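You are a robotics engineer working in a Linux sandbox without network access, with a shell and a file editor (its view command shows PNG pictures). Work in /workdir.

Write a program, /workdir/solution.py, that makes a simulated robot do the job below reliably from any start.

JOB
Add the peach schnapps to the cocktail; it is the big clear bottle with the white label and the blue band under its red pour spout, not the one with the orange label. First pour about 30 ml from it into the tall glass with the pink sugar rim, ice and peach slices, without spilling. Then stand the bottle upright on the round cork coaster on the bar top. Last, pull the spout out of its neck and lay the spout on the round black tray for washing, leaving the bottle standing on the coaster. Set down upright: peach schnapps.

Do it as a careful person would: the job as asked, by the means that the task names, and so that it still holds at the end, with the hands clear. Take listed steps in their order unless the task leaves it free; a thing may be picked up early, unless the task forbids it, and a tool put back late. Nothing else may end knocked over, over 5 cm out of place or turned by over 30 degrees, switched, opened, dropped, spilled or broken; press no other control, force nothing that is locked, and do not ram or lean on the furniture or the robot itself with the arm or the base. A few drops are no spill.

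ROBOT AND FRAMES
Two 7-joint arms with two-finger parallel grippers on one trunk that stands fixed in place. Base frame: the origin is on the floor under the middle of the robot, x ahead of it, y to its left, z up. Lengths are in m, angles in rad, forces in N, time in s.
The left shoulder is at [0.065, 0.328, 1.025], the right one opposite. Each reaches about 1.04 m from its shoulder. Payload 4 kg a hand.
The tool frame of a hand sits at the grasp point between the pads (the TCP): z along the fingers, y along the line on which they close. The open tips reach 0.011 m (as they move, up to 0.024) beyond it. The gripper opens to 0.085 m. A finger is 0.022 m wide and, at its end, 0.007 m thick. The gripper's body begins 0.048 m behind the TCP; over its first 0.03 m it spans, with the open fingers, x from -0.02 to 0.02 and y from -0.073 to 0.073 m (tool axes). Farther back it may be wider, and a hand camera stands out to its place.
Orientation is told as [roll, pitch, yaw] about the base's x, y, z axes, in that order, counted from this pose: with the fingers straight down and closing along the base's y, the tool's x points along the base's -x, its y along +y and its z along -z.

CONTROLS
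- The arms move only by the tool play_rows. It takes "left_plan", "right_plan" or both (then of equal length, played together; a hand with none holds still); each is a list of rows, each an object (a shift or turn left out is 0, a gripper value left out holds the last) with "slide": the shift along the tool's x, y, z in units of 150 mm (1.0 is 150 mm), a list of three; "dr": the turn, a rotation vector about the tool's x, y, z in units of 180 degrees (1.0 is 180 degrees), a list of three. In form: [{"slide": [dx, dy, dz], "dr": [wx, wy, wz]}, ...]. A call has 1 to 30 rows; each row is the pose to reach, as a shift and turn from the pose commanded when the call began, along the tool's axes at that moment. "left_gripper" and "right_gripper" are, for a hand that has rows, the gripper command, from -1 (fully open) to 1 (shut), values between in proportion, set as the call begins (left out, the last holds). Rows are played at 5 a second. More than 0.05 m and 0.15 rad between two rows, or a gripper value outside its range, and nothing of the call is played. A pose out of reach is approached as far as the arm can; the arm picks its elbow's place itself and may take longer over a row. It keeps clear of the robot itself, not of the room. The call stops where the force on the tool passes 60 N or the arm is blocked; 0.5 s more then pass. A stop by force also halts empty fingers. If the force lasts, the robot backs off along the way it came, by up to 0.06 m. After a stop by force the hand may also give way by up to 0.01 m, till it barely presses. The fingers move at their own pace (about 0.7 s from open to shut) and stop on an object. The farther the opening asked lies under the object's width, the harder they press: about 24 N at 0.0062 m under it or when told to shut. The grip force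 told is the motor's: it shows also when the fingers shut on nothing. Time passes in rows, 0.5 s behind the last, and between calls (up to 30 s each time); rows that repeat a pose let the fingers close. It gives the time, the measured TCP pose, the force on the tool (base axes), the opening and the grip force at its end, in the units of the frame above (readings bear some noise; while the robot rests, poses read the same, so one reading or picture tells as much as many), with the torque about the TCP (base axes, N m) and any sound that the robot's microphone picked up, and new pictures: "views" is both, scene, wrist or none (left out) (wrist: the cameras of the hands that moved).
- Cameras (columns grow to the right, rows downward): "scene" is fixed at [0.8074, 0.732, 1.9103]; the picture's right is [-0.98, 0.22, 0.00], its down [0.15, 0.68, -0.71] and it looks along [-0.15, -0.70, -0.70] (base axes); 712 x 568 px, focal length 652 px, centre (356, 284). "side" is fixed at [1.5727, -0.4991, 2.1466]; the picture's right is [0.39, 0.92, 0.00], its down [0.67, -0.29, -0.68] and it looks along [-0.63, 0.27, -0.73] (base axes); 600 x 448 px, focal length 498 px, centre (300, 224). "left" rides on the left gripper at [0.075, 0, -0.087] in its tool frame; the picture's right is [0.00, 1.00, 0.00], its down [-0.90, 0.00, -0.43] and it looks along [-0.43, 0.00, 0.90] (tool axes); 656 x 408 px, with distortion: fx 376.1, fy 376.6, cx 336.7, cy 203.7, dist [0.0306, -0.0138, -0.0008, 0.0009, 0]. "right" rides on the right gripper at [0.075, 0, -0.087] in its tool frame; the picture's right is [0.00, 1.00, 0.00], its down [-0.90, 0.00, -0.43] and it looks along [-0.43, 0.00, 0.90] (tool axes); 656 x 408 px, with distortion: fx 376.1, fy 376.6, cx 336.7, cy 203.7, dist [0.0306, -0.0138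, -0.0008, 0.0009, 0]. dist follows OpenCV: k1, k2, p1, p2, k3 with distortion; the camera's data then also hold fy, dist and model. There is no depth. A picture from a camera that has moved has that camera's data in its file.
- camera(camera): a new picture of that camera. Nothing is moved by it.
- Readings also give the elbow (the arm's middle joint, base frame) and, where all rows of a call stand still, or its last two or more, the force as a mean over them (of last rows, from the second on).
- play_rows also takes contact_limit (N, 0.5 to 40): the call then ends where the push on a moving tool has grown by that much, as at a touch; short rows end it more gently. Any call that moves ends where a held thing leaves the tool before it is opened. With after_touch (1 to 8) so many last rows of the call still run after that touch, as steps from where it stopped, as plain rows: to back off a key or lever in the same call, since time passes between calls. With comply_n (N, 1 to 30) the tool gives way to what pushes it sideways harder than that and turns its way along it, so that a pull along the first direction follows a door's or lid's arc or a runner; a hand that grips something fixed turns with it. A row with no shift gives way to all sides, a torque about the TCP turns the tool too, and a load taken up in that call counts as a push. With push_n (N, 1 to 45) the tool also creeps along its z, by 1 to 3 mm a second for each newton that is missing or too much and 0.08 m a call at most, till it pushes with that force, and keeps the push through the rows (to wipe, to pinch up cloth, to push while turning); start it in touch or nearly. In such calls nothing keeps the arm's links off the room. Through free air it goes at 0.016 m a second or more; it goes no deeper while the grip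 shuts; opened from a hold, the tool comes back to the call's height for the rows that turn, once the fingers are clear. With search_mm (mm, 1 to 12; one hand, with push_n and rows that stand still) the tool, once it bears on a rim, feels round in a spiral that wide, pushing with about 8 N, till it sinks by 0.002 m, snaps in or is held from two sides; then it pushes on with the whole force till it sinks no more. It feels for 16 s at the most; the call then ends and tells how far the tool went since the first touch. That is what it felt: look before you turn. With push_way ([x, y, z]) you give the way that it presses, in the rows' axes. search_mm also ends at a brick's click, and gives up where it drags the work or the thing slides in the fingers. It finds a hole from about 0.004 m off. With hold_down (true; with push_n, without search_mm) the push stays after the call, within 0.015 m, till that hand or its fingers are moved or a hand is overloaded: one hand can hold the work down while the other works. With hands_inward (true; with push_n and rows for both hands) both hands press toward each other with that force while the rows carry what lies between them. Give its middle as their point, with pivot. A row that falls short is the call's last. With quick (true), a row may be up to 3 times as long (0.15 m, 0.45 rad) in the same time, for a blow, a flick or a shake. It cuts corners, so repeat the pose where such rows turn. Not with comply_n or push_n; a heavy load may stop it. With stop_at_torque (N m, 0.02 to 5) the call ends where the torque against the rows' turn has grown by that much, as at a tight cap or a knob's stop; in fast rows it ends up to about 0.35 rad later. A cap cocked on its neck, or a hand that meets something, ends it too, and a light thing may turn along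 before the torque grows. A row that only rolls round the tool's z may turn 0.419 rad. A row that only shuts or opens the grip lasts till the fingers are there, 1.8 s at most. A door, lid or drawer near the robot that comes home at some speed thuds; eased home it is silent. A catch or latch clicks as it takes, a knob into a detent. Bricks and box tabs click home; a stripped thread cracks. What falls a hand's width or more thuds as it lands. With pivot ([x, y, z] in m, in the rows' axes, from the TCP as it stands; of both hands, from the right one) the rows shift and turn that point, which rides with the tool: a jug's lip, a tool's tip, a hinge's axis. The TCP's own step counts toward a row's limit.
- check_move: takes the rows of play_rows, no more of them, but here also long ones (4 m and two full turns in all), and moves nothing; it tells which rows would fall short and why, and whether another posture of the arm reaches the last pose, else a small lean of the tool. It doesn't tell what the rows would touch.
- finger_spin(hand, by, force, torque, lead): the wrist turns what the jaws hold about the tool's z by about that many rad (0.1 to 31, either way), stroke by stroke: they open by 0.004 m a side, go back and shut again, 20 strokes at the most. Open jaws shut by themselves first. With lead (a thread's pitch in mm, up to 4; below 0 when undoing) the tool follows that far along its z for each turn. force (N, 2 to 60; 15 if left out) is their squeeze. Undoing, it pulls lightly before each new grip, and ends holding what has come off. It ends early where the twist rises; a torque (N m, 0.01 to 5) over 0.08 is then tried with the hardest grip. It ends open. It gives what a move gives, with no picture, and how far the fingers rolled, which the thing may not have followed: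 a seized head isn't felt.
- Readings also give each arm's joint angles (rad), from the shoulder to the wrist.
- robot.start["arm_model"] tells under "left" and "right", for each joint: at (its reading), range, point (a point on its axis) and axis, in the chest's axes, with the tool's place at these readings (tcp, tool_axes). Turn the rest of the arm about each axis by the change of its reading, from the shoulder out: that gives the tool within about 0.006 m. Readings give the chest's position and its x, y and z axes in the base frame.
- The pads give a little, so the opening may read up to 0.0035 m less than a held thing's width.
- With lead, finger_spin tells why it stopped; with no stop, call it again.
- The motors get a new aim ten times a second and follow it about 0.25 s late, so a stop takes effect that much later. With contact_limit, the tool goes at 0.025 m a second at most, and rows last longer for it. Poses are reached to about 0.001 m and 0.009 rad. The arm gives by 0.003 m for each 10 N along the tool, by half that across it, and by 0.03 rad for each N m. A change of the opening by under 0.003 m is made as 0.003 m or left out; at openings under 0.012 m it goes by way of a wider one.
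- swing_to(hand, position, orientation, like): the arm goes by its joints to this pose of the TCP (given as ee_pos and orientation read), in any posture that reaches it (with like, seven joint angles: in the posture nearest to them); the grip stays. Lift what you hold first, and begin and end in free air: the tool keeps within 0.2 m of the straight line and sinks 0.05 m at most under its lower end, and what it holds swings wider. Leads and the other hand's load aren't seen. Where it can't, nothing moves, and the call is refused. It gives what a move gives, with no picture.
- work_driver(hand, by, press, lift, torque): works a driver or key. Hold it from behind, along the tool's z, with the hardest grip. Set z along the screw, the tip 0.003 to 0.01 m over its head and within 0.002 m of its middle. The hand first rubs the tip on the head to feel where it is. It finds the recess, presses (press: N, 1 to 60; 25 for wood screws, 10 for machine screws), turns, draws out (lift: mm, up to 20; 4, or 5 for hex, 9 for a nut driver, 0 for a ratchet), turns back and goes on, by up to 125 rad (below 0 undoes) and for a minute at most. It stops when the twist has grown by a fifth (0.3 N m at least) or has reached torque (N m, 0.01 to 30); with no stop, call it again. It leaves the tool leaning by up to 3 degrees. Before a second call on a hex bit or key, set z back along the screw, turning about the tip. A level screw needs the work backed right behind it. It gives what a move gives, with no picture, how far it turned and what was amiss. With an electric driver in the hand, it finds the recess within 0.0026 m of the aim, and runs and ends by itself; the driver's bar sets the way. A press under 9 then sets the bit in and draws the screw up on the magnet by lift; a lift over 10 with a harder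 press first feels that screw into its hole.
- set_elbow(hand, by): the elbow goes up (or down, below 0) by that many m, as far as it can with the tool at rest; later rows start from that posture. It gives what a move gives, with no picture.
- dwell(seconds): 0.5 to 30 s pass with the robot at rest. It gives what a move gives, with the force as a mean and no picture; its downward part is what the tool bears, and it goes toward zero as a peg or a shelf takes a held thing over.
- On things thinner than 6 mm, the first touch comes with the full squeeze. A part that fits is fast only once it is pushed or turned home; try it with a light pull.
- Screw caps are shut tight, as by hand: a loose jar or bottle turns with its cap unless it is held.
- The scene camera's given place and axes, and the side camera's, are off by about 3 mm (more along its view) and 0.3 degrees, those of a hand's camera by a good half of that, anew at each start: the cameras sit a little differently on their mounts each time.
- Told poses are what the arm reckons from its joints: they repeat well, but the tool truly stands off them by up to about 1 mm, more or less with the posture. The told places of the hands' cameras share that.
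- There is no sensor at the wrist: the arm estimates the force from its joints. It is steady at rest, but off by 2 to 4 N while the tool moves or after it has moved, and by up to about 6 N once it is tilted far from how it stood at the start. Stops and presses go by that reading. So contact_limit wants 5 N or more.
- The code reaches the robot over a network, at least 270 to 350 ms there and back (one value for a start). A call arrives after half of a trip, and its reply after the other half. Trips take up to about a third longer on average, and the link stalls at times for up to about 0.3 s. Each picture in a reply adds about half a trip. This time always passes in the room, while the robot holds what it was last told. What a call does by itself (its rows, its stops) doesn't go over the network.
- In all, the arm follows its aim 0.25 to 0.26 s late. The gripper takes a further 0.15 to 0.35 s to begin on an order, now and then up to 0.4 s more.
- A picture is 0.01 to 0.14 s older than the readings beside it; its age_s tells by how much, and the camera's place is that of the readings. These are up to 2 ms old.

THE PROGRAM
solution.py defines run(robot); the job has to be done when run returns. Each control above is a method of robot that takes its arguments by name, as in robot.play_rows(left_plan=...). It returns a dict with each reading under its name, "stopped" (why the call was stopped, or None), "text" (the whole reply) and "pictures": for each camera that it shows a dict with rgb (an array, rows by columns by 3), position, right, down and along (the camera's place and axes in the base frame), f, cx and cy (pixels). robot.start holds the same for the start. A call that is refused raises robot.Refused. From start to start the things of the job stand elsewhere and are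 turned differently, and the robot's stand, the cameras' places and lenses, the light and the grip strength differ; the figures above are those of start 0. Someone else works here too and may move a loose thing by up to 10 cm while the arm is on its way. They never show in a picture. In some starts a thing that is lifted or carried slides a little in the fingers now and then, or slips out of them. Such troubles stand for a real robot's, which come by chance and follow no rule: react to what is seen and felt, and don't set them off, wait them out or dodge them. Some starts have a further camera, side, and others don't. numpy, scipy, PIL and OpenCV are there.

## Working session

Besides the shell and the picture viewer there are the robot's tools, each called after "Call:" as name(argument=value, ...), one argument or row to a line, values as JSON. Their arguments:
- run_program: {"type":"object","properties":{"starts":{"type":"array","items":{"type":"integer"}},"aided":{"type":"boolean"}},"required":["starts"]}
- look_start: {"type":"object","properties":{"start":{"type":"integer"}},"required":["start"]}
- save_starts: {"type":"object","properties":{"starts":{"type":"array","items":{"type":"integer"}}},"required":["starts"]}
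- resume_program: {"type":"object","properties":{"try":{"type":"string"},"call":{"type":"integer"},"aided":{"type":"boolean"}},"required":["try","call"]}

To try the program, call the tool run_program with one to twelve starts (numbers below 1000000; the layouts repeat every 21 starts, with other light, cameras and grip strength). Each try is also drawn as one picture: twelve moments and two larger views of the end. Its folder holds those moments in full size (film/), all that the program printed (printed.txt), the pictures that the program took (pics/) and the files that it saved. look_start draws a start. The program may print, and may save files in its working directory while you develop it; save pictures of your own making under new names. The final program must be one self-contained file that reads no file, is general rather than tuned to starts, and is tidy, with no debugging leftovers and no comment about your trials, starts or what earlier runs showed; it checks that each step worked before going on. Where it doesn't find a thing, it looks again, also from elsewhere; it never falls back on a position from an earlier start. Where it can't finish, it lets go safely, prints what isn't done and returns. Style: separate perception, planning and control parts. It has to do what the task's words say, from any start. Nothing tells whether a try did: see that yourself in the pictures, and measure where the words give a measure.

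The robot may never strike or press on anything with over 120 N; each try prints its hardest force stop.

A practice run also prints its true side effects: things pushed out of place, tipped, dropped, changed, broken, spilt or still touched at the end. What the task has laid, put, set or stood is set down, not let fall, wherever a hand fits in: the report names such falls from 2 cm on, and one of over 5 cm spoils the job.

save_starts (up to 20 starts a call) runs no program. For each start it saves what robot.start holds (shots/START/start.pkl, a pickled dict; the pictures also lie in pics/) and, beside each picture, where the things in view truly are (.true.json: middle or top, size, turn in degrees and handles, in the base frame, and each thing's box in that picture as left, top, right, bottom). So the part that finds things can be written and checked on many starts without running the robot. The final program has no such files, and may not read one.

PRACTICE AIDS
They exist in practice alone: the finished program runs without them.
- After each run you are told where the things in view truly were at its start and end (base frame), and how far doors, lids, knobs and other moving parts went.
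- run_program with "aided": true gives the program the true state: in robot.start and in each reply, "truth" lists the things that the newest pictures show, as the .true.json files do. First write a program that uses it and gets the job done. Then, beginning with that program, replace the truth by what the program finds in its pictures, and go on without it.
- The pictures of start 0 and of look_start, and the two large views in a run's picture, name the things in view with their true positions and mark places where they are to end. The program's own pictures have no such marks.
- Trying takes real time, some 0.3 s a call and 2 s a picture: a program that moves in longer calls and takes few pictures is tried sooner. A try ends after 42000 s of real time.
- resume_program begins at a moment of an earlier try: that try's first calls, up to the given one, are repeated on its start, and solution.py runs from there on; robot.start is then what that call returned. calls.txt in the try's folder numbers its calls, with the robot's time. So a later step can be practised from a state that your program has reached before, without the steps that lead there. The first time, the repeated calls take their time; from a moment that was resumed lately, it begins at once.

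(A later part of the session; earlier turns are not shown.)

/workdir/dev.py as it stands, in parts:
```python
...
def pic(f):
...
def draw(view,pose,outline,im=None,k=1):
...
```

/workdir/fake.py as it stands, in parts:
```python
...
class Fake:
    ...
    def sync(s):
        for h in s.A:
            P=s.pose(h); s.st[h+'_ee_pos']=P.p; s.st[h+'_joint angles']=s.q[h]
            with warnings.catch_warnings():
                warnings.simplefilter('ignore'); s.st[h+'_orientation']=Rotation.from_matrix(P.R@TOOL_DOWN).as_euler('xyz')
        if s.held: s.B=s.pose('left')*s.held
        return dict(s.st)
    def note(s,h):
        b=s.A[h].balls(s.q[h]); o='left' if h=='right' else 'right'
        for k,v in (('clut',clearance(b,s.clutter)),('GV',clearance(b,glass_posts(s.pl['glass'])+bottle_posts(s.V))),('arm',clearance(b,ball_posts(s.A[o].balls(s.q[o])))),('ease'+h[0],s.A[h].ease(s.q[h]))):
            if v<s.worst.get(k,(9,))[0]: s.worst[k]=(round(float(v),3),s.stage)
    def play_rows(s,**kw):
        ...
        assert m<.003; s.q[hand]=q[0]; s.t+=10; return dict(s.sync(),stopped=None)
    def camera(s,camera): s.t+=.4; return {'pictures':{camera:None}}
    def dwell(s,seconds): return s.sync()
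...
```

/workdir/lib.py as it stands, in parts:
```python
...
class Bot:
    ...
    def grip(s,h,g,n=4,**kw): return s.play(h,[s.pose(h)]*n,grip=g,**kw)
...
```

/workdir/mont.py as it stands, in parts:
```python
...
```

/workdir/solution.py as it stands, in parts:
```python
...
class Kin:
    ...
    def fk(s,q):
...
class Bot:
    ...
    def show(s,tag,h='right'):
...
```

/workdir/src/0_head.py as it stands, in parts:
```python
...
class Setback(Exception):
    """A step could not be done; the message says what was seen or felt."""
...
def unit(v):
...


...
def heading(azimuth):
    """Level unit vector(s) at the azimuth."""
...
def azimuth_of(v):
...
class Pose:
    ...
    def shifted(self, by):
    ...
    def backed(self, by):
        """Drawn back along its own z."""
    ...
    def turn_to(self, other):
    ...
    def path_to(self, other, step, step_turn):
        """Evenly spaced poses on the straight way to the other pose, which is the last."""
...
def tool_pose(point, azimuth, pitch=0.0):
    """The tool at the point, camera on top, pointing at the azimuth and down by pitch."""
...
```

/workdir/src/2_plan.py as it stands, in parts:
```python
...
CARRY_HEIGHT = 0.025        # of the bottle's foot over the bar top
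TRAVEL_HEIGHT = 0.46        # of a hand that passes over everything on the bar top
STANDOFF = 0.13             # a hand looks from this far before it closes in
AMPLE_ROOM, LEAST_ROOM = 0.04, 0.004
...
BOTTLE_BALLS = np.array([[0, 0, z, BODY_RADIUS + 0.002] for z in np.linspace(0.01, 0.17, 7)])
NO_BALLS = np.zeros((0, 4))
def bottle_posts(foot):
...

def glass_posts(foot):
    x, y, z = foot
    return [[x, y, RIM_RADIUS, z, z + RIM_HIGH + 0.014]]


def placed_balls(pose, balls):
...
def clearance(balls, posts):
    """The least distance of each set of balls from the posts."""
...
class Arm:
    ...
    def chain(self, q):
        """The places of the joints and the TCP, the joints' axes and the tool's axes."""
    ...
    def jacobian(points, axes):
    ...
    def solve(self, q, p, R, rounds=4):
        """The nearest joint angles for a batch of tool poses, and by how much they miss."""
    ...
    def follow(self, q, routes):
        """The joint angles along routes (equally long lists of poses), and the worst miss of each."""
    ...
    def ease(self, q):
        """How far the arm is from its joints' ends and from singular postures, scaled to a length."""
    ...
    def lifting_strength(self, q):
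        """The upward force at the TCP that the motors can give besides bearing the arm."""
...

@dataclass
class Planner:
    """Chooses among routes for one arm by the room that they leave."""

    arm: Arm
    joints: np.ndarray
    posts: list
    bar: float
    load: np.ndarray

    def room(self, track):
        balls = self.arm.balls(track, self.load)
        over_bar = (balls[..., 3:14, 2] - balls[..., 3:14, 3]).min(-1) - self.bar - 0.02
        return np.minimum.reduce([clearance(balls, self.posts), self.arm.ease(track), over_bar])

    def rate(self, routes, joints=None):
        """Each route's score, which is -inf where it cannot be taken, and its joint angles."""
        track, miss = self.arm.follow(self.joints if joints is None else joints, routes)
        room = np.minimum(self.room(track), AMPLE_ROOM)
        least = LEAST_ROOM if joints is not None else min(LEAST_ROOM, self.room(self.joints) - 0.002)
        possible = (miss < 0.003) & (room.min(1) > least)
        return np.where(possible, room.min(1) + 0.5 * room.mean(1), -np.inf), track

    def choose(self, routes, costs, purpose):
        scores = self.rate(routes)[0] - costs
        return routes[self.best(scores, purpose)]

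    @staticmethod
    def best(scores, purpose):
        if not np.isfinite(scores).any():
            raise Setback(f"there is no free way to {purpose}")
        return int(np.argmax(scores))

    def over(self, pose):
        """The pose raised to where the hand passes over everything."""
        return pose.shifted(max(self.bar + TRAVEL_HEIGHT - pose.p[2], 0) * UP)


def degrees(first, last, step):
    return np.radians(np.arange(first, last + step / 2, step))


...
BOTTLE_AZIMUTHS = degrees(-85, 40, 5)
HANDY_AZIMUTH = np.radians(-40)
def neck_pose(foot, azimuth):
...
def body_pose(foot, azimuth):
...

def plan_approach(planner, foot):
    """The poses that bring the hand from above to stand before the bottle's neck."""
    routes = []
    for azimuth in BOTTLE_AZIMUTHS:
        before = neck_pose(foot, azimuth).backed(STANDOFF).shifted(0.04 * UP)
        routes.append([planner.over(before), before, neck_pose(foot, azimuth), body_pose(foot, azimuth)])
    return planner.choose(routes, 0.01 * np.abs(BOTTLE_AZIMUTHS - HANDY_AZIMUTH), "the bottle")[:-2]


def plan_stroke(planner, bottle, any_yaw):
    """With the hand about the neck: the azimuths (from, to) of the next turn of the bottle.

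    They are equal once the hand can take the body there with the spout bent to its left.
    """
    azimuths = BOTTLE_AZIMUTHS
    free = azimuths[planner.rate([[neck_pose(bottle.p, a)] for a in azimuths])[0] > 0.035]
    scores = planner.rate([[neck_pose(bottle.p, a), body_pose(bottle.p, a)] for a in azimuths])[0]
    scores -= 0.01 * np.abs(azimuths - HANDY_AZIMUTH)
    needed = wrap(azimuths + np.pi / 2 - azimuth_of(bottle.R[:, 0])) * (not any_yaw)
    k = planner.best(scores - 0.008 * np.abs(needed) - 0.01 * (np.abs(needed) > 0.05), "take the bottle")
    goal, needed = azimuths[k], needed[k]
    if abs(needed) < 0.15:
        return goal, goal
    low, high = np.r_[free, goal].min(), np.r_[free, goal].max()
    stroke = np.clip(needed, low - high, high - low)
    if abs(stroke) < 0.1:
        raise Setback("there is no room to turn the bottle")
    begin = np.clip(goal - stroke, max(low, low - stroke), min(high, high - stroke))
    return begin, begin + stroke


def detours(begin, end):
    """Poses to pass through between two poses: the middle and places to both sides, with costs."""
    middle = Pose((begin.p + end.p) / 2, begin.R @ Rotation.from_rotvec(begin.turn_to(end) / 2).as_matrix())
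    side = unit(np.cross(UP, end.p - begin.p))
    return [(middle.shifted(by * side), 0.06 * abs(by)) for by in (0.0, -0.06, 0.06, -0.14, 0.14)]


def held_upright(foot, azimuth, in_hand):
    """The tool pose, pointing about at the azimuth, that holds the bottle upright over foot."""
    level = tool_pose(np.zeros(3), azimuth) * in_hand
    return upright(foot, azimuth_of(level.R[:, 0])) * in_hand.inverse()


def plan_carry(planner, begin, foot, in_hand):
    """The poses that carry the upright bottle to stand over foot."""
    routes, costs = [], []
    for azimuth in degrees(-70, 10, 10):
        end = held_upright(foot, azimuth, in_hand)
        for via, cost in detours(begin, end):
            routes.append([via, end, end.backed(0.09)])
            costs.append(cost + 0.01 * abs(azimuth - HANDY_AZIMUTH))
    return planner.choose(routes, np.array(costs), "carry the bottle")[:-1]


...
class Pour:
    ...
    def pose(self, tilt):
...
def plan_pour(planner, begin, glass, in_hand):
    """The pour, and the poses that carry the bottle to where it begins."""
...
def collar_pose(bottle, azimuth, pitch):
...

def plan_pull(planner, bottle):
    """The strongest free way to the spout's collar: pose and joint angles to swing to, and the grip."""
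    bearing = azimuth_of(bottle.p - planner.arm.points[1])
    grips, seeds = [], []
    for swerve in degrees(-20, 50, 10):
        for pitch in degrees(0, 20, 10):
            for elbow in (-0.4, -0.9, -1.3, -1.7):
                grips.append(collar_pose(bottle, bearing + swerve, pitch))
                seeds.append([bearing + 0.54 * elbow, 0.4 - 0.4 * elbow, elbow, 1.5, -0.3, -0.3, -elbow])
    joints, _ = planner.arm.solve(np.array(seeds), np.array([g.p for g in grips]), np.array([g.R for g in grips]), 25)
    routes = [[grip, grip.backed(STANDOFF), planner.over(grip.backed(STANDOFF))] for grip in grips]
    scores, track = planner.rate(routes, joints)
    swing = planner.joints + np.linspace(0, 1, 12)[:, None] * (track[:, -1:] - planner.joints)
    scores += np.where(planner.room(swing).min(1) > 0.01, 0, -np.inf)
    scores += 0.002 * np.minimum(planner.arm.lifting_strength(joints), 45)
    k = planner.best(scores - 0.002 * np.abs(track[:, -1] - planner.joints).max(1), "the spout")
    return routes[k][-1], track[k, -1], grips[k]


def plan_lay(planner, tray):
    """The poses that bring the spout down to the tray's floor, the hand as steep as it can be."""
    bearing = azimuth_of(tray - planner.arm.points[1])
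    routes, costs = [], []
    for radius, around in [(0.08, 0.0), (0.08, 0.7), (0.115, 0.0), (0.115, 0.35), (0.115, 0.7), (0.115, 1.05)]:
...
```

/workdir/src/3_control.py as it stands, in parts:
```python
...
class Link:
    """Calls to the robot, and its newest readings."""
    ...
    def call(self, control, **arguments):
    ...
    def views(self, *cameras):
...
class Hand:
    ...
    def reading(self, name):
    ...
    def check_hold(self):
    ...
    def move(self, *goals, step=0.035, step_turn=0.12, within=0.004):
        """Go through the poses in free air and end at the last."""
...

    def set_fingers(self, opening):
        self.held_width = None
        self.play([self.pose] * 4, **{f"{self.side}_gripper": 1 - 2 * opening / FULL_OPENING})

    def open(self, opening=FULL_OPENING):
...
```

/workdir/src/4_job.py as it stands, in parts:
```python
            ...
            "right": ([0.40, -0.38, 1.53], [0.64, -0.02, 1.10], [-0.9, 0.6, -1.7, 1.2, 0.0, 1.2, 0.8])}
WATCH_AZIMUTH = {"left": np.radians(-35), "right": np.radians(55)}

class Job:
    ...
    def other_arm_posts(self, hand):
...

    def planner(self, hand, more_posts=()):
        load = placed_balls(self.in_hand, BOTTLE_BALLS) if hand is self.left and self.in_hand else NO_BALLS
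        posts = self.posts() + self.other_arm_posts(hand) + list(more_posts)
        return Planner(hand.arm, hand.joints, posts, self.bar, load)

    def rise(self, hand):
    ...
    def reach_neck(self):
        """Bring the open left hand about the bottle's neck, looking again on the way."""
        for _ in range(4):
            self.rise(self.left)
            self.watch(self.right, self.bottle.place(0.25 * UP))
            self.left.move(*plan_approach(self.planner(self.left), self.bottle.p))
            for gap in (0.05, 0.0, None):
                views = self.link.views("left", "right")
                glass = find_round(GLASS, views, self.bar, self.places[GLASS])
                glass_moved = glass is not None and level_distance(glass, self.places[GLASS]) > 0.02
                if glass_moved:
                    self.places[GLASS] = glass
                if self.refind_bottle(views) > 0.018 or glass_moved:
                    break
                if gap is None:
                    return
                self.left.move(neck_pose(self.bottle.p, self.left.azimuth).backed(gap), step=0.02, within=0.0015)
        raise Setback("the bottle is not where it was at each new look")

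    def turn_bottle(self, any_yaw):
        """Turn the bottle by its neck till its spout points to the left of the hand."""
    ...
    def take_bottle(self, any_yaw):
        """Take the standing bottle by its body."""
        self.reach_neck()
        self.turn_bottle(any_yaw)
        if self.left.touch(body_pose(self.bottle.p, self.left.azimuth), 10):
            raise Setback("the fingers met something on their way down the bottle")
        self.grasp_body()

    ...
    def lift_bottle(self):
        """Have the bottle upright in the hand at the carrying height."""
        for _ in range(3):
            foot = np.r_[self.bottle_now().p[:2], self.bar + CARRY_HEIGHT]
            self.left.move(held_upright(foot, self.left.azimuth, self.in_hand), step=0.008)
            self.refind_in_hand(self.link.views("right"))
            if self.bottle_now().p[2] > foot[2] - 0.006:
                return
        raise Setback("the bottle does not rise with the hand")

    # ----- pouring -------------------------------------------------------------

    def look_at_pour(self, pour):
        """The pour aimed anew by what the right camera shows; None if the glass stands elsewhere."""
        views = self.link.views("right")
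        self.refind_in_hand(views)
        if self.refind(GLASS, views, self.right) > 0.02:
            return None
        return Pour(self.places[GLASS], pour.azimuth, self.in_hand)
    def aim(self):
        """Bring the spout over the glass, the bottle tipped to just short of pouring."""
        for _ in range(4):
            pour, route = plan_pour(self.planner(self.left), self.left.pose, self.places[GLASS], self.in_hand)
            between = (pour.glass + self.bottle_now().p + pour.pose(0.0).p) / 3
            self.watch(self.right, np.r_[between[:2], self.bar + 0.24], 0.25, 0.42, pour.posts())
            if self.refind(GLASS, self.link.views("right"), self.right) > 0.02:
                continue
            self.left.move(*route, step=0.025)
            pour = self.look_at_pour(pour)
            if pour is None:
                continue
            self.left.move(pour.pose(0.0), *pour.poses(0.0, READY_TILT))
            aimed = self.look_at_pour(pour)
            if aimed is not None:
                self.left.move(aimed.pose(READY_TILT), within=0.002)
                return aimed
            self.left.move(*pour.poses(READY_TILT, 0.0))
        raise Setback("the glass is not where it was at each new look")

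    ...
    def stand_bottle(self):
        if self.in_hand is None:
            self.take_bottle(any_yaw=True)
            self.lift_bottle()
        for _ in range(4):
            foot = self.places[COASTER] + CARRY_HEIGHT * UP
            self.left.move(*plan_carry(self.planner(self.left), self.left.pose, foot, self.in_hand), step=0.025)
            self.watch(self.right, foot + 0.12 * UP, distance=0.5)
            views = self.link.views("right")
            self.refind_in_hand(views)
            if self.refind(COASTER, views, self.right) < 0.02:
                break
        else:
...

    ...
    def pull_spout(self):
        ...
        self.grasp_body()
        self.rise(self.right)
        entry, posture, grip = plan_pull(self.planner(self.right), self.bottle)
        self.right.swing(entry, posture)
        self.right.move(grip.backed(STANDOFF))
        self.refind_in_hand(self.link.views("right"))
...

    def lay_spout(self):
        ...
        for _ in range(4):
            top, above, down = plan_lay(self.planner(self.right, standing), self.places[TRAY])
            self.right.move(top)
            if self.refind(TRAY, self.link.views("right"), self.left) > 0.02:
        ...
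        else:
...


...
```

```bash
cd /workdir && python3 - <<'E'
s=open('src/3_control.py').read()
s=s.replace('''    def set_fingers(self''','''    def raise_elbow(self, height):
        by = height - self.reading("elbow")[2]
        if by > 0.03:
            self.link.call("set_elbow", hand=self.side, by=float(by))
            self.check_hold()

    def set_fingers(self''')
open('src/3_control.py','w').write(s)
s=open('src/4_job.py').read()
s=s.replace('''    def planner(self, hand, more_posts=()):
        load = placed_balls(self.in_hand, BOTTLE_BALLS) if hand is self.left and self.in_hand else NO_BALLS
        posts = self.posts() + self.other_arm_posts(hand) + list(more_posts)
''','''    def planner(self, hand, more_posts=(), alone=False):
        """A planner for the hand; alone: the other arm will make way."""
        load = placed_balls(self.in_hand, BOTTLE_BALLS) if hand is self.left and self.in_hand else NO_BALLS
        posts = self.posts() + ([] if alone else self.other_arm_posts(hand)) + list(more_posts)
''')
s=s.replace("plan_pour(self.planner(self.left), ","plan_pour(self.planner(self.left, alone=True), ")
s=s.replace('''        self.rise(self.right)
        self.rise(self.left)
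        for _ in range(4):
            top,''','''        self.rise(self.right)
        for _ in range(4):
            top,''')
s=s.replace('''        self.link.views("right")
        self.right.move(top)
''','''        self.link.views("right")
        self.right.move(top)
        self.rise(self.left)
''')
s=s.replace('''        self.turn_bottle(any_yaw)
''','''        self.left.raise_elbow(ELBOW_HEIGHT)
        self.turn_bottle(any_yaw)
''')
s=s.replace('''            foot = self.places[COASTER] + CARRY_HEIGHT * UP
''','''            foot = self.places[COASTER] + CARRY_HEIGHT * UP
            self.left.raise_elbow(ELBOW_HEIGHT)
''')
s=s.replace('''WATCH_AZIMUTH =''','''ELBOW_HEIGHT = 1.3
WATCH_AZIMUTH =''')
open('src/4_job.py','w').write(s)
s=open('src/2_plan.py').read()
s=s.replace("for azimuth in degrees(-70, 10, 10):","for azimuth in degrees(-100, 10, 10):")
open('src/2_plan.py','w').write(s)
s=open('fake.py').read()
s=s.replace("s.st[h+'_joint angles']=s.q[h]","s.st[h+'_joint angles']=s.q[h]; s.st[h+'_elbow']=s.A[h].chain(s.q[h])[0][3]")
s=s.replace("    def camera(","""    def set_elbow(s,hand,by):
        A=s.A[hand]; P=s.pose(hand); z=lambda q:A.chain(q)[0][3,2]; goal=z(s.q[hand])+by
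        for _ in range(100):
            q=s.q[hand]; n=np.linalg.svd(A.jacobian(*A.chain(q)[:2]))[2][-1]; n=n*np.sign(z(q+.01*n)-z(q))
            q2=A.solve((q+.05*n)[None],P.p[None],P.R[None])[0][0]
            if z(q2)<z(q)+5e-4 or z(q)>goal: break
            s.q[hand]=q2
        s.t+=2; return dict(s.sync(),stopped=None)
    def camera(""")
s=s.replace("            if v<s.worst","            if s.stage!='surv' and v<s.worst")
open('fake.py','w').write(s)
E
cat > fk.sh <<'E'
export OMP_NUM_THREADS=1; j=$1; o=${2:-0}
python3 fake.py $j $(seq $o $((o+10))) > tmp/f1 2>&1 & python3 fake.py $j $(seq $((o+11)) $((o+20))) > tmp/f2 2>&1; wait; cat tmp/f1 tmp/f2
E
bash fk.sh 0; for o in 0 21 42 63; do bash fk.sh 1 $o | grep -v " ok "; done
```

```text
0 ok n-84 b-64 p-55 b-49 F44 pitch49 {'easer': (0.016, 'lay_')} T138 cpu1
1 ok n-84 n-84 b-54 p-55 b-80 F54 pitch49 {'easel': (0.017, 'pour')} T148 cpu2
2 ok n-10 b-30 p-45 b-49 F44 pitch29 {'easel': (0.024, 'lay_')} T134 cpu1
3 ok n-84 n-77 b-40 p-55 b-69 F54 pitch39 {'GV': (0.021, 'pour'), 'easel': (0.029, 'pour')} T145 cpu2
4 ok n-84 b-39 p-65 b-69 F65 pitch49 {} T138 cpu2
5 ok n-64 b-39 p-65 b-59 F61 pitch39 {'GV': (0.022, 'pour'), 'easel': (0.022, 'pull')} T135 cpu1
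6 ok n-26 b-60 p-55 b-59 F58 pitch49 {'easel': (0.022, 'pour')} T137 cpu2
7 ok n-69 b-54 p-55 b-59 F58 pitch39 {'GV': (0.029, 'pour'), 'easel': (0.025, 'pour')} T139 cpu2
8 ok b-39 p-55 b-59 F58 pitch19 {'easel': (0.01, 'lay_')} T127 cpu1
9 ok n-74 n-74 b-54 p-45 b-69 F54 pitch39 {'GV': (0.028, 'pour'), 'easel': (0.017, 'pour')} T144 cpu2
10 ok n-84 b-40 p-45 b-80 F54 pitch39 {} T134 cpu1
11 ok n-84 b-54 p-55 b-59 F58 pitch39 {} T138 cpu2
12 ok b-25 p-45 b-100 F58 pitch49 {'easel': (0.027, 'lay_')} T129 cpu1
13 ok n24 n24 b19 p-55 b-69 F48 pitch49 {'GV': (0.02, 'pour'), 'easer': (0.027, 'lay_'), 'easel': (0.023, 'pour')} T146 cpu2
14 ok b-44 p-55 b-69 F48 pitch59 {'easer': (0.019, 'lay_')} T125 cpu1
15 ok b-74 p-55 b-39 F38 pitch49 {'easel': (0.015, 'lay_')} T130 cpu1
16 ok b-69 p-55 b-59 F58 pitch49 {'easel': (0.01, 'lay_')} T128 cpu1
17 FAIL stand_bottle there is no free way to carry the bottle n-84 b-39 p-55 {'GV': (0.026, 'pour')} T74 cpu1
18 ok b9 p-55 b-69 F48 pitch49 {'easer': (0.025, 'lay_')} T126 cpu1
19 ok n-64 n-69 b-54 p-75 b-80 F62 pitch49 {'GV': (0.02, 'pour'), 'easel': (0.027, 'pour')} T151 cpu2
20 ok b-10 p-65 b-39 F29 pitch39 {} T130 cpu1
9 FAIL pour_dose there is no free way to the bottle  {} T27 cpu0
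33 FAIL stand_bottle there is no free way to carry the bottle b-25 p-25 {} T67 cpu0
38 FAIL stand_bottle there is no free way to carry the bottle n-84 b-39 p-55 {'GV': (0.026, 'pour')} T74 cpu1
40 FAIL pour_dose there is no free way to the bottle  {} T27 cpu0
59 FAIL stand_bottle there is no free way to carry the bottle n-84 b-39 p-55 {'GV': (0.026, 'pour')} T74 cpu1
60 FAIL pour_dose there is no free way to the bottle  {} T26 cpu0
```

```bash
cd /workdir && python3 t6.py 17 0 5 | head -10; python3 t6.py 9 1 3;python3 t6.py 40 1 3; python3 t6.py 60 1 3; python3 t6.py 33 1 10
```

```text
there is no free way to carry the bottle
q0 [ 0.04  0.88 -1.04  2.13  0.08 -1.04  0.69] {'glass': array([ 0.644, -0.062,  0.945]), 'coaster': array([0.432, 0.144, 0.945]), 'tray': array([ 0.88 , -0.06 ,  0.945])} [ 0.504 -0.16   0.97 ]
0 -100 miss 0.000 clear 0.060 ease 0.021@6/15 bar -0.147 [-0.75  1.58 -1.79  2.13  1.3   0.19  0.16]
5 -90 miss 0.000 clear 0.060 ease 0.018@7/15 bar -0.156 [-0.85  1.49 -1.71  2.19  1.31  0.07  0.12]
10 -80 miss 0.000 clear 0.061 ease 0.021@8/15 bar -0.148 [-0.95  1.3  -1.56  2.28  1.23 -0.18  0.14]
15 -70 miss 0.000 clear 0.062 ease 0.018@7/15 bar -0.122 [-0.79  0.97 -1.28  2.41  0.81 -0.68  0.4 ]
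20 -60 miss 0.000 clear 0.063 ease 0.001@9/15 bar 0.072 [-0.94  0.91 -1.26  2.53  0.82 -0.77  0.41]
25 -50 miss 0.114 clear 0.063 ease 0.000@6/15 bar 0.072 [-0.45  0.78 -1.11  2.53  0.33 -1.15  0.59]
30 -40 miss 0.226 clear 0.064 ease 0.000@6/15 bar 0.072 [-0.3   0.75 -1.08  2.53  0.14 -1.33  0.62]
35 -30 miss 0.421 clear 0.065 ease 0.000@5/15 bar 0.072 [-0.11  0.75 -1.06  2.53 -0.05 -1.44  0.64]
there is no free way to the bottle
q0 [-1.57  0.66 -2.26  1.42 -0.05  1.    0.56] {'glass': array([ 0.702, -0.14 ,  0.945]), 'coaster': array([ 0.535, -0.072,  0.945]), 'tray': array([ 0.98 , -0.06 ,  0.945])} [ 0.671 -0.225  0.945]
0 -85 miss 0.000 clear -0.035 ease 0.035@13/27 bar 0.014 [-0.1   1.01 -1.62  0.62  0.05  0.95  0.97]
3 -70 miss 0.000 clear -0.022 ease 0.056@26/27 bar 0.034 [-0.06  1.48 -1.52  1.35  0.3  -0.07  1.17]
6 -55 miss 0.000 clear -0.022 ease 0.051@13/27 bar 0.047 [-0.29  0.49 -1.28  1.41 -0.11  0.01  0.58]
9 -40 miss 0.000 clear -0.016 ease 0.009@12/27 bar 0.047 [ 0.54  0.13 -0.22  1.54 -0.49 -0.08  0.52]
12 -25 miss 0.179 clear -0.015 ease 0.000@9/27 bar 0.047 [-2.58  0.11 -3.05  1.7   1.01  0.15 -1.02]
15 -10 miss 0.193 clear -0.007 ease 0.000@6/27 bar 0.047 [-2.42  0.19 -3.05  1.68  0.24  0.25 -0.2 ]
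18 5 miss 0.193 clear 0.000 ease 0.000@5/27 bar 0.047 [-2.49  0.23 -3.05  1.68  0.39  0.33 -0.35]
21 20 miss 0.412 clear 0.001 ease 0.000@4/27 bar 0.024 [-2.48  0.25 -3.05  1.67  0.32  0.39 -0.27]
24 35 miss 0.750 clear 0.016 ease 0.000@4/27 bar -0.276 [-2.54  0.26 -3.05  1.69  0.69  0.48 -0.68]
there is no free way to the bottle
q0 [-1.57  0.66 -2.26  1.42 -0.05  1.    0.56] {'glass': array([0.644, 0.038, 0.945]), 'coaster': array([0.412, 0.239, 0.945]), 'tray': array([0.88 , 0.04 , 0.945])} [ 0.572 -0.024  0.945]
0 -85 miss 0.000 clear -0.022 ease 0.057@10/24 bar 0.011 [-0.73  1.02 -1.92  1.16 -0.03  0.95  0.95]
3 -70 miss 0.000 clear -0.016 ease 0.063@0/24 bar 0.039 [-1.53  0.67 -2.23  1.45 -0.05  0.95  0.58]
6 -55 miss 0.000 clear -0.012 ease 0.048@15/24 bar 0.047 [-1.08  0.89 -1.86  2.21  0.05 -0.28  0.79]
9 -40 miss 0.000 clear -0.002 ease 0.023@16/24 bar 0.047 [-0.98  0.23 -1.57  2.32  0.17 -0.74  0.1 ]
12 -25 miss 0.418 clear 0.004 ease 0.000@8/24 bar 0.047 [-2.62  0.38 -3.05  1.92 -0.    0.09  0.01]
15 -10 miss 0.858 clear 0.015 ease 0.000@6/24 bar 0.047 [-2.73  0.43 -3.05  1.89  0.17  0.24 -0.19]
18 5 miss 1.030 clear 0.026 ease 0.000@4/24 bar 0.047 [-2.54  0.41 -3.05  1.8   0.12  0.37 -0.05]
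21 20 miss 0.983 clear 0.025 ease 0.000@4/24 bar 0.047 [-2.79  0.46 -3.05  1.84  0.36  0.4  -0.41]
24 35 miss 0.924 clear -0.029 ease 0.000@3/24 bar 0.047 [-2.66  0.41 -3.05  1.76  0.3   0.45 -0.27]
there is no free way to the bottle
q0 [-1.57  0.66 -2.26  1.42 -0.05  1.    0.56] {'glass': array([ 0.694, -0.062,  0.945]), 'coaster': array([ 0.551, -0.026,  0.945]), 'tray': array([ 0.93 , -0.06 ,  0.945])} [ 0.649 -0.169  0.945]
0 -85 miss 0.000 clear -0.028 ease 0.044@11/25 bar 0.014 [-0.28  1.   -1.7   0.82  0.02  0.92  0.97]
3 -70 miss 0.000 clear -0.022 ease 0.060@24/25 bar 0.037 [-0.2   1.47 -1.52  1.53  0.29 -0.11  1.18]
6 -55 miss 0.000 clear -0.016 ease 0.062@3/25 bar 0.047 [-1.39  0.58 -2.14  1.54 -0.09  0.64  0.58]
9 -40 miss 0.000 clear -0.000 ease 0.012@11/25 bar 0.047 [-0.02  0.1  -0.79  1.63 -0.53 -0.15  0.59]
12 -25 miss 0.687 clear 0.010 ease 0.000@8/25 bar 0.047 [-2.89  0.29 -3.05  1.86  0.36  0.08 -0.44]
15 -10 miss 0.896 clear 0.020 ease 0.000@6/25 bar 0.047 [-2.72  0.29 -3.05  1.8   0.52  0.23 -0.57]
18 5 miss 0.525 clear 0.026 ease 0.000@4/25 bar 0.047 [-2.46  0.28 -3.05  1.71  0.19  0.34 -0.13]
21 20 miss 0.373 clear 0.024 ease 0.000@4/25 bar 0.047 [-2.65  0.32 -3.05  1.75  0.59  0.41 -0.62]
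24 35 miss 0.597 clear 0.022 ease 0.000@3/25 bar -0.146 [-2.55  0.29 -3.05  1.69  0.38  0.43 -0.34]
there is no free way to carry the bottle
q0 [ 0.55  0.74 -0.8   2.15 -0.66 -1.58  0.65] {'glass': array([0.566, 0.041, 0.945]), 'coaster': array([0.459, 0.172, 0.945]), 'tray': array([0.88 , 0.04 , 0.945])} [ 0.494 -0.114  0.97 ]
0 -100 miss 0.000 clear -0.003 ease 0.010@3/15 bar 0.072 [-0.11  0.62 -0.78  2.46  0.3  -1.25  0.34]
10 -80 miss 0.000 clear 0.000 ease 0.002@4/15 bar 0.072 [-0.14  0.6  -0.76  2.52  0.3  -1.29  0.33]
20 -60 miss 0.042 clear -0.021 ease 0.000@4/15 bar 0.072 [ 0.05  0.59 -0.77  2.53 -0.03 -1.44  0.4 ]
30 -40 miss 0.135 clear -0.040 ease 0.000@4/15 bar 0.072 [ 0.23  0.6  -0.79  2.53 -0.35 -1.58  0.44]
40 -20 miss 0.297 clear -0.030 ease 0.000@5/15 bar 0.072 [ 0.35  0.61 -0.81  2.53 -0.61 -1.71  0.43]
50 0 miss 0.074 clear 0.010 ease 0.000@8/15 bar 0.072 [ 0.48  0.63 -0.85  2.53 -1.02 -1.91  0.34]
```

```bash
cd /workdir && python3 - <<'E'
s=open('src/2_plan.py').read()
a=s.index('@dataclass\nclass Planner:'); b=s.index('def degrees(')
s=s[:a]+'''@dataclass
class Planner:
    """Chooses among routes (lists of tool poses) for one arm by the room that they leave."""

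    arm: Arm
    joints: np.ndarray
    posts: list
    bar: float
    load: np.ndarray

    def room(self, track):
        balls = self.arm.balls(track, self.load)
        room = np.minimum(clearance(balls, self.posts), self.arm.ease(track))
        if len(self.load):      # the elbow is raised on the way while the bottle is carried
            return room
        return np.minimum(room, (balls[..., 3:14, 2] - balls[..., 3:14, 3]).min(-1) - self.bar - 0.02)

    def rate(self, routes, joints=None):
        """Each route's score, which is -inf where it cannot be taken, and its joint angles."""
        track, miss = self.arm.follow(self.joints if joints is None else joints, routes)
        room = np.minimum(self.room(track), AMPLE_ROOM)
        least = LEAST_ROOM if joints is not None else min(LEAST_ROOM, self.room(self.joints) - 0.002)
        possible = (miss < 0.003) & (room.min(1) > least)
        return np.where(possible, room.min(1) + 0.5 * room.mean(1), -np.inf), track

    @staticmethod
    def best(scores, purpose):
        if not np.isfinite(scores).any():
            raise Setback(f"there is no free way to {purpose}")
        return int(np.argmax(scores))

    def choose(self, routes, costs, purpose):
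        """The best of the routes that begin where the arm is."""
        return routes[self.best(self.rate(routes)[0] - costs, purpose)]

    def enter(self, routes, costs, purpose, merit=None):
        """The best of the routes in any posture, and the joint angles to swing to for its first pose.

        Each route is tried backward from its end, with the elbow more or less swung out.
        """
        elbows = (-0.4, -0.9, -1.3, -1.7)
        routes = [route for route in routes for _ in elbows]
        bearings = np.array([azimuth_of(route[-1].p - self.arm.points[1]) for route in routes])
        out = np.resize(elbows, len(routes))
        seeds = np.stack(np.broadcast_arrays(bearings * self.arm.axes[0, 2] + 0.54 * out, 0.4 - 0.4 * out,
                                             out, 1.5, -0.2, -0.2, -0.8 * out), -1)
        joints, _ = self.arm.solve(seeds, np.array([r[-1].p for r in routes]), np.array([r[-1].R for r in routes]), 25)
        scores, track = self.rate([route[::-1] for route in routes], joints)
        swing = self.joints + np.linspace(0, 1, 13)[1:, None] * (track[:, -1:] - self.joints)
        scores[clearance(self.arm.balls(swing), self.posts).min(1) < 0.01] = -np.inf
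        scores -= np.repeat(costs, len(elbows)) + 0.002 * np.abs(track[:, -1] - self.joints).max(1)
        k = self.best(scores + (merit(joints) if merit else 0), purpose)
        return routes[k], track[k, -1]

    def over(self, pose):
        """The pose raised to where the hand passes over everything."""
        return pose.shifted(max(self.bar + TRAVEL_HEIGHT - pose.p[2], 0) * UP)


'''+s[b:]
a=s.index('def plan_approach'); b=s.index('def plan_stroke')
s=s[:a]+'''def plan_approach(planner, foot):
    """The route from above to before the bottle's neck, and the posture to begin it in."""
    routes = []
    for azimuth in BOTTLE_AZIMUTHS:
        before = neck_pose(foot, azimuth).backed(STANDOFF).shifted(0.04 * UP)
        routes.append([planner.over(before), before, neck_pose(foot, azimuth), body_pose(foot, azimuth)])
    route, posture = planner.enter(routes, 0.01 * np.abs(BOTTLE_AZIMUTHS - HANDY_AZIMUTH), "the bottle")
    return route[:2], posture


'''+s[b:]
a=s.index('def detours'); b=s.index('def held_upright')
s=s[:a]+'''def detours(begin, end):
    """Poses to pass through between two poses, each with its cost: on the line or beside it."""
    side, spin = unit(np.cross(UP, end.p - begin.p)), begin.turn_to(end)
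    return [(Pose(begin.p + gone * (end.p - begin.p) + by * side, begin.R @ Rotation.from_rotvec(turned * spin).as_matrix()),
             0.06 * abs(by) + 0.005 * abs(turned - gone))
            for gone, turned in ((0.5, 0.5), (0.3, 1.0), (0.5, 0.0)) for by in (0.0, -0.06, 0.06, -0.13, 0.13)]


'''+s[b:]
a=s.index('def plan_pull')
s=s[:a]+'''def plan_pull(planner, bottle):
    """The route to the spout's collar in which the arm can pull hardest, and the posture to begin it in."""
    bearing = azimuth_of(bottle.p - planner.arm.points[1])
    grips = [collar_pose(bottle, bearing + swerve, pitch) for swerve in degrees(-20, 50, 10) for pitch in degrees(0, 20, 10)]
    routes = [[planner.over(grip.backed(STANDOFF)), grip.backed(STANDOFF), grip] for grip in grips]
    return planner.enter(routes, np.zeros(len(routes)), "the spout",
                         lambda joints: 0.002 * np.minimum(planner.arm.lifting_strength(joints), 45))


def plan_lay(planner, tray):
    """The route that brings the spout to the tray's floor, the hand as steep as can be, and its posture."""
    bearing = azimuth_of(tray - planner.arm.points[1])
    routes, costs = [], []
    for radius, around in [(0.08, 0.0), (0.08, 0.7), (0.115, 0.0), (0.115, 0.5), (0.115, 1.0)]:
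        spot = tray - radius * heading(bearing + around) + (TRAY_FLOOR + 0.025) * UP
        for swerve in degrees(-10, 20, 10):
            for pitch in degrees(20, 68, 8):
                down = tool_pose(spot, bearing + swerve, pitch)
                top = planner.over(tool_pose(spot - 0.2 * heading(bearing + swerve), bearing + swerve, pitch / 2))
                routes.append([top, down.shifted(0.06 * UP).backed(0.02), down])
                costs.append(0.05 * radius + 0.01 * abs(swerve) - 0.03 * pitch)
    return planner.enter(routes, np.array(costs), "the tray")
'''
open('src/2_plan.py','w').write(s)
s=open('src/4_job.py').read()
s=s.replace('''            self.left.move(*plan_approach(self.planner(self.left), self.bottle.p))
''','''            (top, before), posture = plan_approach(self.planner(self.left, bottle_posts(self.bottle.p, thin=True)), self.bottle.p)
            self.left.swing(top, posture)
            self.left.move(before)
''')
s=s.replace("entry, posture, grip = plan_pull(self.planner(self.right), self.bottle)","(top, before, grip), posture = plan_pull(self.planner(self.right), self.bottle)")
s=s.replace("self.right.swing(entry, posture)\n        self.right.move(grip.backed(STANDOFF))","self.right.swing(top, posture)\n        self.right.move(before)")
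s=s.replace('''            top, above, down = plan_lay(self.planner(self.right, standing), self.places[TRAY])
            self.right.move(top)''','''            (top, above, down), posture = plan_lay(self.planner(self.right, standing), self.places[TRAY])
            self.right.swing(top, posture)''')
s=s.replace("self.left.move(*route, step=0.025)","self.carry(route)")
s=s.replace('''            self.left.raise_elbow(ELBOW_HEIGHT)
            self.left.move(*plan_carry(self.planner(self.left), self.left.pose, foot, self.in_hand), step=0.025)''','''            self.carry(plan_carry(self.planner(self.left), self.left.pose, foot, self.in_hand))''')
s=s.replace('''    # ----- pouring ---''','''    def carry(self, route):
        """Carry the bottle along the route in short legs, the elbow kept high over the bar top."""
        for goal in route:
            for pose in self.left.pose.path_to(goal, 0.2, 0.4):
                self.left.raise_elbow(ELBOW_HEIGHT)
                self.left.move(pose, step=0.025, step_turn=0.1)

    # ----- pouring ---''')
s=s.replace("bottle_posts(self.bottle.p, thin=True)","[axis_post(self.bottle.p)]")
open('src/4_job.py','w').write(s)
s=open('src/2_plan.py').read()
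s=s.replace('''def glass_posts(foot):''','''def axis_post(foot):
    """The bottle's axis alone, for a hand that is to come about it."""
    x, y, z = foot
    return [x, y, 0.0, z, z + TIP[2]]


def glass_posts(foot):''')
open('src/2_plan.py','w').write(s)
s=open('src/3_control.py').read()
s=s.replace("if by > 0.03:","if by > 0.06:")
open('src/3_control.py','w').write(s)
s=open('fake.py').read()
s=s.replace("('ease'+h[0],","('elb'+h[0],s.A[h].chain(s.q[h])[0][3,2]-1.08),('ease'+h[0],")
open('fake.py','w').write(s)
E
bash fk.sh 0; for o in 0 21 42 63; do bash fk.sh 1 $o | grep -v " ok "; done
```

```text
0 ok n-84 b-64 p-55 b-60 F52 pitch43 {} T158 cpu2
1 ok n-84 n-84 b-49 p-55 b-69 F48 pitch51 {'easer': (0.013, 'lay_'), 'easel': (0.018, 'pour')} T168 cpu3
2 ok n-10 b-30 p-45 b-49 F44 pitch35 {'elbl': (0.029, 'pull')} T151 cpu2
3 ok n-84 b-74 p-55 b-69 F48 pitch43 {'GV': (0.021, 'pour'), 'easer': (0.028, 'lay_'), 'elbl': (-0.004, 'pour')} T157 cpu3
4 ok n-84 b-39 p-55 b-69 F58 pitch51 {} T158 cpu2
5 ok n-64 b-39 p-65 b-59 F60 pitch35 {'GV': (0.022, 'pour'), 'easel': (0.023, 'pull')} T151 cpu2
6 ok n-26 b-65 p-55 b-59 F58 pitch43 {'easel': (0.022, 'pour')} T154 cpu2
7 ok n-69 b-54 p-55 b-70 F55 pitch35 {'GV': (0.029, 'pour'), 'easel': (0.025, 'pour')} T157 cpu3
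8 ok b-39 p-55 b-69 F48 pitch20 {} T146 cpu2
9 ok n-74 n-74 b-54 p-45 b-69 F53 pitch43 {'GV': (0.028, 'pour'), 'easel': (0.017, 'pour')} T166 cpu3
10 ok n-84 b-40 p-45 b-69 F54 pitch43 {'easel': (0.026, 'pull')} T156 cpu2
11 ok n-84 b-54 p-55 b-70 F47 pitch35 {} T156 cpu2
12 ok b-25 p-45 b-89 F59 pitch51 {'GV': (0.027, 'stan'), 'elbl': (-0.165, 'stan'), 'easel': (0.012, 'stan')} T148 cpu2
13 ok n24 n24 b19 p-55 b-69 F48 pitch51 {'GV': (0.022, 'pour'), 'easer': (0.026, 'lay_'), 'easel': (0.023, 'pour')} T167 cpu2
14 ok b-44 p-55 b-80 F48 pitch59 {'easer': (0.018, 'lay_'), 'easel': (0.029, 'stan')} T144 cpu2
15 ok b-74 p-55 b-59 F38 pitch51 {'elbl': (-0.008, 'pour')} T147 cpu2
16 ok b-69 p-55 b-70 F48 pitch51 {} T145 cpu2
17 ok n-84 b-39 p-55 b-90 F58 pitch59 {'GV': (0.026, 'pour')} T155 cpu2
18 ok b9 p-55 b-69 F48 pitch51 {'easer': (0.025, 'lay_')} T146 cpu2
19 ok n-64 n-69 b-54 p-75 b-70 F66 pitch51 {'GV': (0.02, 'pour'), 'easel': (0.026, 'stan')} T168 cpu3
20 ok n-8 b-39 p-55 b-39 F29 pitch43 {} T151 cpu2
9 FAIL pour_dose there is no free way to the bottle  {} T27 cpu0
48 FAIL pour_dose there is no room to turn the bottle n-64 {'easel': (0.014, 'pour')} T54 cpu0
```

```bash
cd /workdir && cat > dev_tail.py <<'E'


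# ---- development logging (not part of the final program)
import pickle as _pk
_LOG = []
_N = [0]
def _log(*a):
    with open("log.txt", "a") as f:
        f.write(" ".join(str(np.round(x, 4).tolist()) if isinstance(x, (np.ndarray, float)) else str(x) for x in a) + "\n")
_call = Link.call
def _logged(self, control, **kw):
    _N[0] += 1
    try:
        r = _call(self, control, **kw)
    except Setback as e:
        _log(_N[0], control, "REFUSED", e); raise
    s = self.readings
    h = "left" if "left_plan" in kw else "right" if "right_plan" in kw else kw.get("hand", kw.get("camera", "left"))
    h = h if h in ("left", "right") else "left"
    if control == "camera":
        _log(_N[0], "cam", kw["camera"])
    else:
        _log(_N[0], control[:5], h[0], len(kw.get(h + "_plan", [])), "t", s["t"], s[h + "_ee_pos"], "q", np.round(s[h + "_joint angles"], 2).tolist(), "e", s[h + "_elbow"][2], "F", s[h + "_contact_force"], "o", s[h + "_opening"], s[h + "_grip_force"], r.get("stopped") or "", "SOUND " + r["text"][-200:] if "sound" in r.get("text", "").lower() or "thud" in r.get("text", "") else "")
    return r
Link.call = _logged
def _wrap(name, show):
    f = globals()[name]
    def g(*a, **k):
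        r = f(*a, **k); _log("  >", name, *([None] if r is None else show(r, a)))
        _LOG.append((_N[0], name, [(x.p, x.R) if isinstance(x, Pose) else x if isinstance(x, (np.ndarray, float)) else None for x in a], (r.p, r.R) if isinstance(r, Pose) else r))
        _pk.dump(_LOG, open("log.pkl", "wb"))
        return r
    globals()[name] = g
_yaw = lambda p: round(float(np.degrees(azimuth_of(p.R[:, 0]))))
_wrap("find_bottle", lambda r, a: (r.p, _yaw(r)))
_wrap("track_bottle", lambda r, a: (r.p, _yaw(r)))
_wrap("find_round", lambda r, a: (a[0].name, r))
_wrap("find_other_bottle", lambda r, a: (r,))
_wrap("fit_held_bottle", lambda r, a: (r.p, "axis", r.R[:, 2], "spout", r.R[:, 0]))
_wrap("shows_band", lambda r, a: (r,))
_wrap("find_level", lambda r, a: (r,))
_wrap("plan_stroke", lambda r, a: (np.degrees(r),))
E
cat > build.sh <<'E'
cat src/[0-9]*.py > solution.py; for f in "$@"; do cat $f >> solution.py; done; python3 -m py_compile solution.py && wc -l solution.py
E
bash build.sh dev_tail.py
```

```text
1350 solution.py
```

Call:
run_program(
  starts=[0,1,20],
)

```text
start 0: the program ran to its end; ended at 160 s after 84 calls; force stops 0; side effects: none; picture: runs/009_start0/film.png
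truly, at the start (base frame, m): peach schnapps bottle middle [0.511, -0.035, 1.091], turned -34.0 degrees; sugar-rimmed glass middle [0.694, -0.012, 1.058], turned 90.0 degrees; coaster middle [0.545, 0.209, 0.948], turned 98.0 degrees; round tray middle [0.983, -0.001, 0.957], turned -90.0 degrees; peach vodka bottle middle [0.71, -0.368, 1.088], turned 114.0 degrees; pour spout middle [0.511, -0.035, 1.252], turned -34.0 degrees; pour spout middle [0.71, -0.368, 1.246], turned 114.0 degrees; ice cube middle [0.722, 0.412, 0.995], turned 94.0 degrees; ice cube middle [0.735, 0.366, 1.001], turned 48.0 degrees; ice cube middle [0.741, 0.451, 0.993], turned 103.0 degrees; ice cube middle [0.761, 0.353, 0.992], turned 108.0 degrees; ice cube middle [0.754, 0.417, 0.994], turned -135.0 degrees; ice cube middle [0.785, 0.36, 1.012], turned 84.0 degrees; ice bucket middle [0.785, 0.41, 1.005], turned 90.0 degrees; paper straw middle [0.728, 0.588, 1.053], turned -132.0 degrees; ice cube middle [0.79, 0.424, 1.006], turned 156.0 degrees
truly, at the end (base frame, m): peach schnapps bottle middle [0.543, 0.209, 1.097], turned 14.0 degrees; sugar-rimmed glass middle [0.694, -0.012, 1.058], turned 90.0 degrees; coaster middle [0.545, 0.208, 0.948], turned 97.0 degrees; round tray middle [0.983, -0.001, 0.957], turned -90.0 degrees; pour spout middle [0.71, -0.368, 1.246], turned 114.0 degrees; ice cube middle [0.687, 0.001, 1.166], turned 97.0 degrees; ice cube middle [0.701, -0.026, 1.138], turned 88.0 degrees; twist-off cap middle [0.865, -0.355, 1.171], turned 120.0 degrees; peach vodka bottle middle [0.71, -0.368, 1.088], turned 114.0 degrees; scored flap middle [0.95, -0.262, 1.04], turned to 0.0 degrees (shut 0.0, open 80.0)
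truly, parts that move: scored flap turns from 0 (shut) to 80 (open) degrees: 0 at the start, 0 to 0 on the way, 0 at the end; ring pull turns from 0 (shut) to 85 (open) degrees: -0 at the start, -0 to -0 on the way, -0 at the end
done

start 1: the program ran to its end; ended at 196 s after 89 calls; force stops 0; side effects: none; picture: runs/009_start1/film.png
truly, at the start (base frame, m): peach schnapps bottle middle [0.556, -0.269, 1.091], turned -121.0 degrees; sugar-rimmed glass middle [0.694, -0.062, 1.058], turned 90.0 degrees; coaster middle [0.5, 0.012, 0.948], turned -144.0 degrees; round tray middle [0.93, -0.06, 0.957], turned 90.0 degrees; pour spout middle [0.556, -0.269, 1.252], turned -121.0 degrees; peach vodka bottle middle [0.71, -0.418, 1.088], turned 114.0 degrees; pour spout middle [0.71, -0.418, 1.246], turned 114.0 degrees; ice cube middle [0.722, 0.362, 0.995], turned 94.0 degrees; ice cube middle [0.735, 0.316, 1.001], turned 48.0 degrees; ice cube middle [0.731, 0.33, 0.976], turned 106.0 degrees; ice cube middle [0.741, 0.401, 0.993], turned 103.0 degrees; ice cube middle [0.754, 0.367, 0.994], turned -135.0 degrees; ice cube middle [0.761, 0.303, 0.992], turned 108.0 degrees; ice cube middle [0.764, 0.337, 0.993], turned 106.0 degrees; ice cube middle [0.701, -0.076, 1.139], turned 88.0 degrees; ice cube middle [0.687, -0.049, 1.166], turned 97.0 degrees
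truly, at the end (base frame, m): peach schnapps bottle middle [0.499, 0.014, 1.097], turned 34.0 degrees; sugar-rimmed glass middle [0.694, -0.062, 1.058], turned 90.0 degrees; coaster middle [0.501, 0.011, 0.948], turned -143.0 degrees; round tray middle [0.93, -0.06, 0.957], turned 90.0 degrees; pour spout middle [0.71, -0.418, 1.246], turned 114.0 degrees; ice cube middle [0.687, -0.049, 1.166], turned 97.0 degrees; twist-off cap middle [0.865, -0.405, 1.171], turned 120.0 degrees; ice cube middle [0.701, -0.076, 1.138], turned 88.0 degrees; ice cube middle [0.674, -0.057, 1.139], turned 84.0 degrees; ice cube middle [0.704, -0.047, 1.138], turned 85.0 degrees; peach vodka bottle middle [0.71, -0.418, 1.088], turned 114.0 degrees; peach bellini bottle middle [0.865, -0.405, 1.058], turned 120.0 degrees
truly, parts that move: scored flap turns from 0 (shut) to 80 (open) degrees: 0 at the start, 0 to 0 on the way, 0 at the end; ring pull turns from 0 (shut) to 85 (open) degrees: -0 at the start, -0 to -0 on the way, -0 at the end
done

start 20: the program ran to its end; ended at 160 s after 77 calls; force stops 0; side effects: none; picture: runs/009_start20/film.png
truly, at the start (base frame, m): peach schnapps bottle middle [0.509, -0.128, 1.091], turned 82.0 degrees; sugar-rimmed glass middle [0.744, -0.012, 1.058], turned 90.0 degrees; coaster middle [0.69, 0.175, 0.948], turned 34.0 degrees; round tray middle [0.99, -0.023, 0.957], turned -179.0 degrees; pour spout middle [0.509, -0.128, 1.252], turned 82.0 degrees; peach vodka bottle middle [0.76, -0.368, 1.088], turned 114.0 degrees; pour spout middle [0.76, -0.368, 1.246], turned 114.0 degrees; ice cube middle [0.772, 0.412, 0.995], turned 94.0 degrees; ice cube middle [0.785, 0.366, 1.001], turned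 48.0 degrees
truly, at the end (base frame, m): peach schnapps bottle middle [0.691, 0.177, 1.097], turned 59.0 degrees; sugar-rimmed glass middle [0.744, -0.012, 1.058], turned 90.0 degrees; coaster middle [0.691, 0.175, 0.948], turned 35.0 degrees; round tray middle [0.99, -0.023, 0.957], turned -179.0 degrees; pour spout middle [0.76, -0.368, 1.246], turned 114.0 degrees; ice cube middle [0.737, 0.001, 1.166], turned 97.0 degrees; ice cube middle [0.751, -0.026, 1.138], turned 88.0 degrees; twist-off cap middle [0.915, -0.355, 1.171], turned 120.0 degrees; ice cube middle [0.754, 0.003, 1.138], turned 84.0 degrees; peach vodka bottle middle [0.76, -0.368, 1.088], turned 114.0 degrees; peach bellini bottle middle [0.915, -0.355, 1.058], turned 120.0 degrees
truly, parts that move: scored flap turns from 0 (shut) to 80 (open) degrees: 0 at the start, 0 to 0 on the way, 0 at the end; ring pull turns from 0 (shut) to 85 (open) degrees: -0 at the start, -0 to -0 on the way, -0 at the end
done
```

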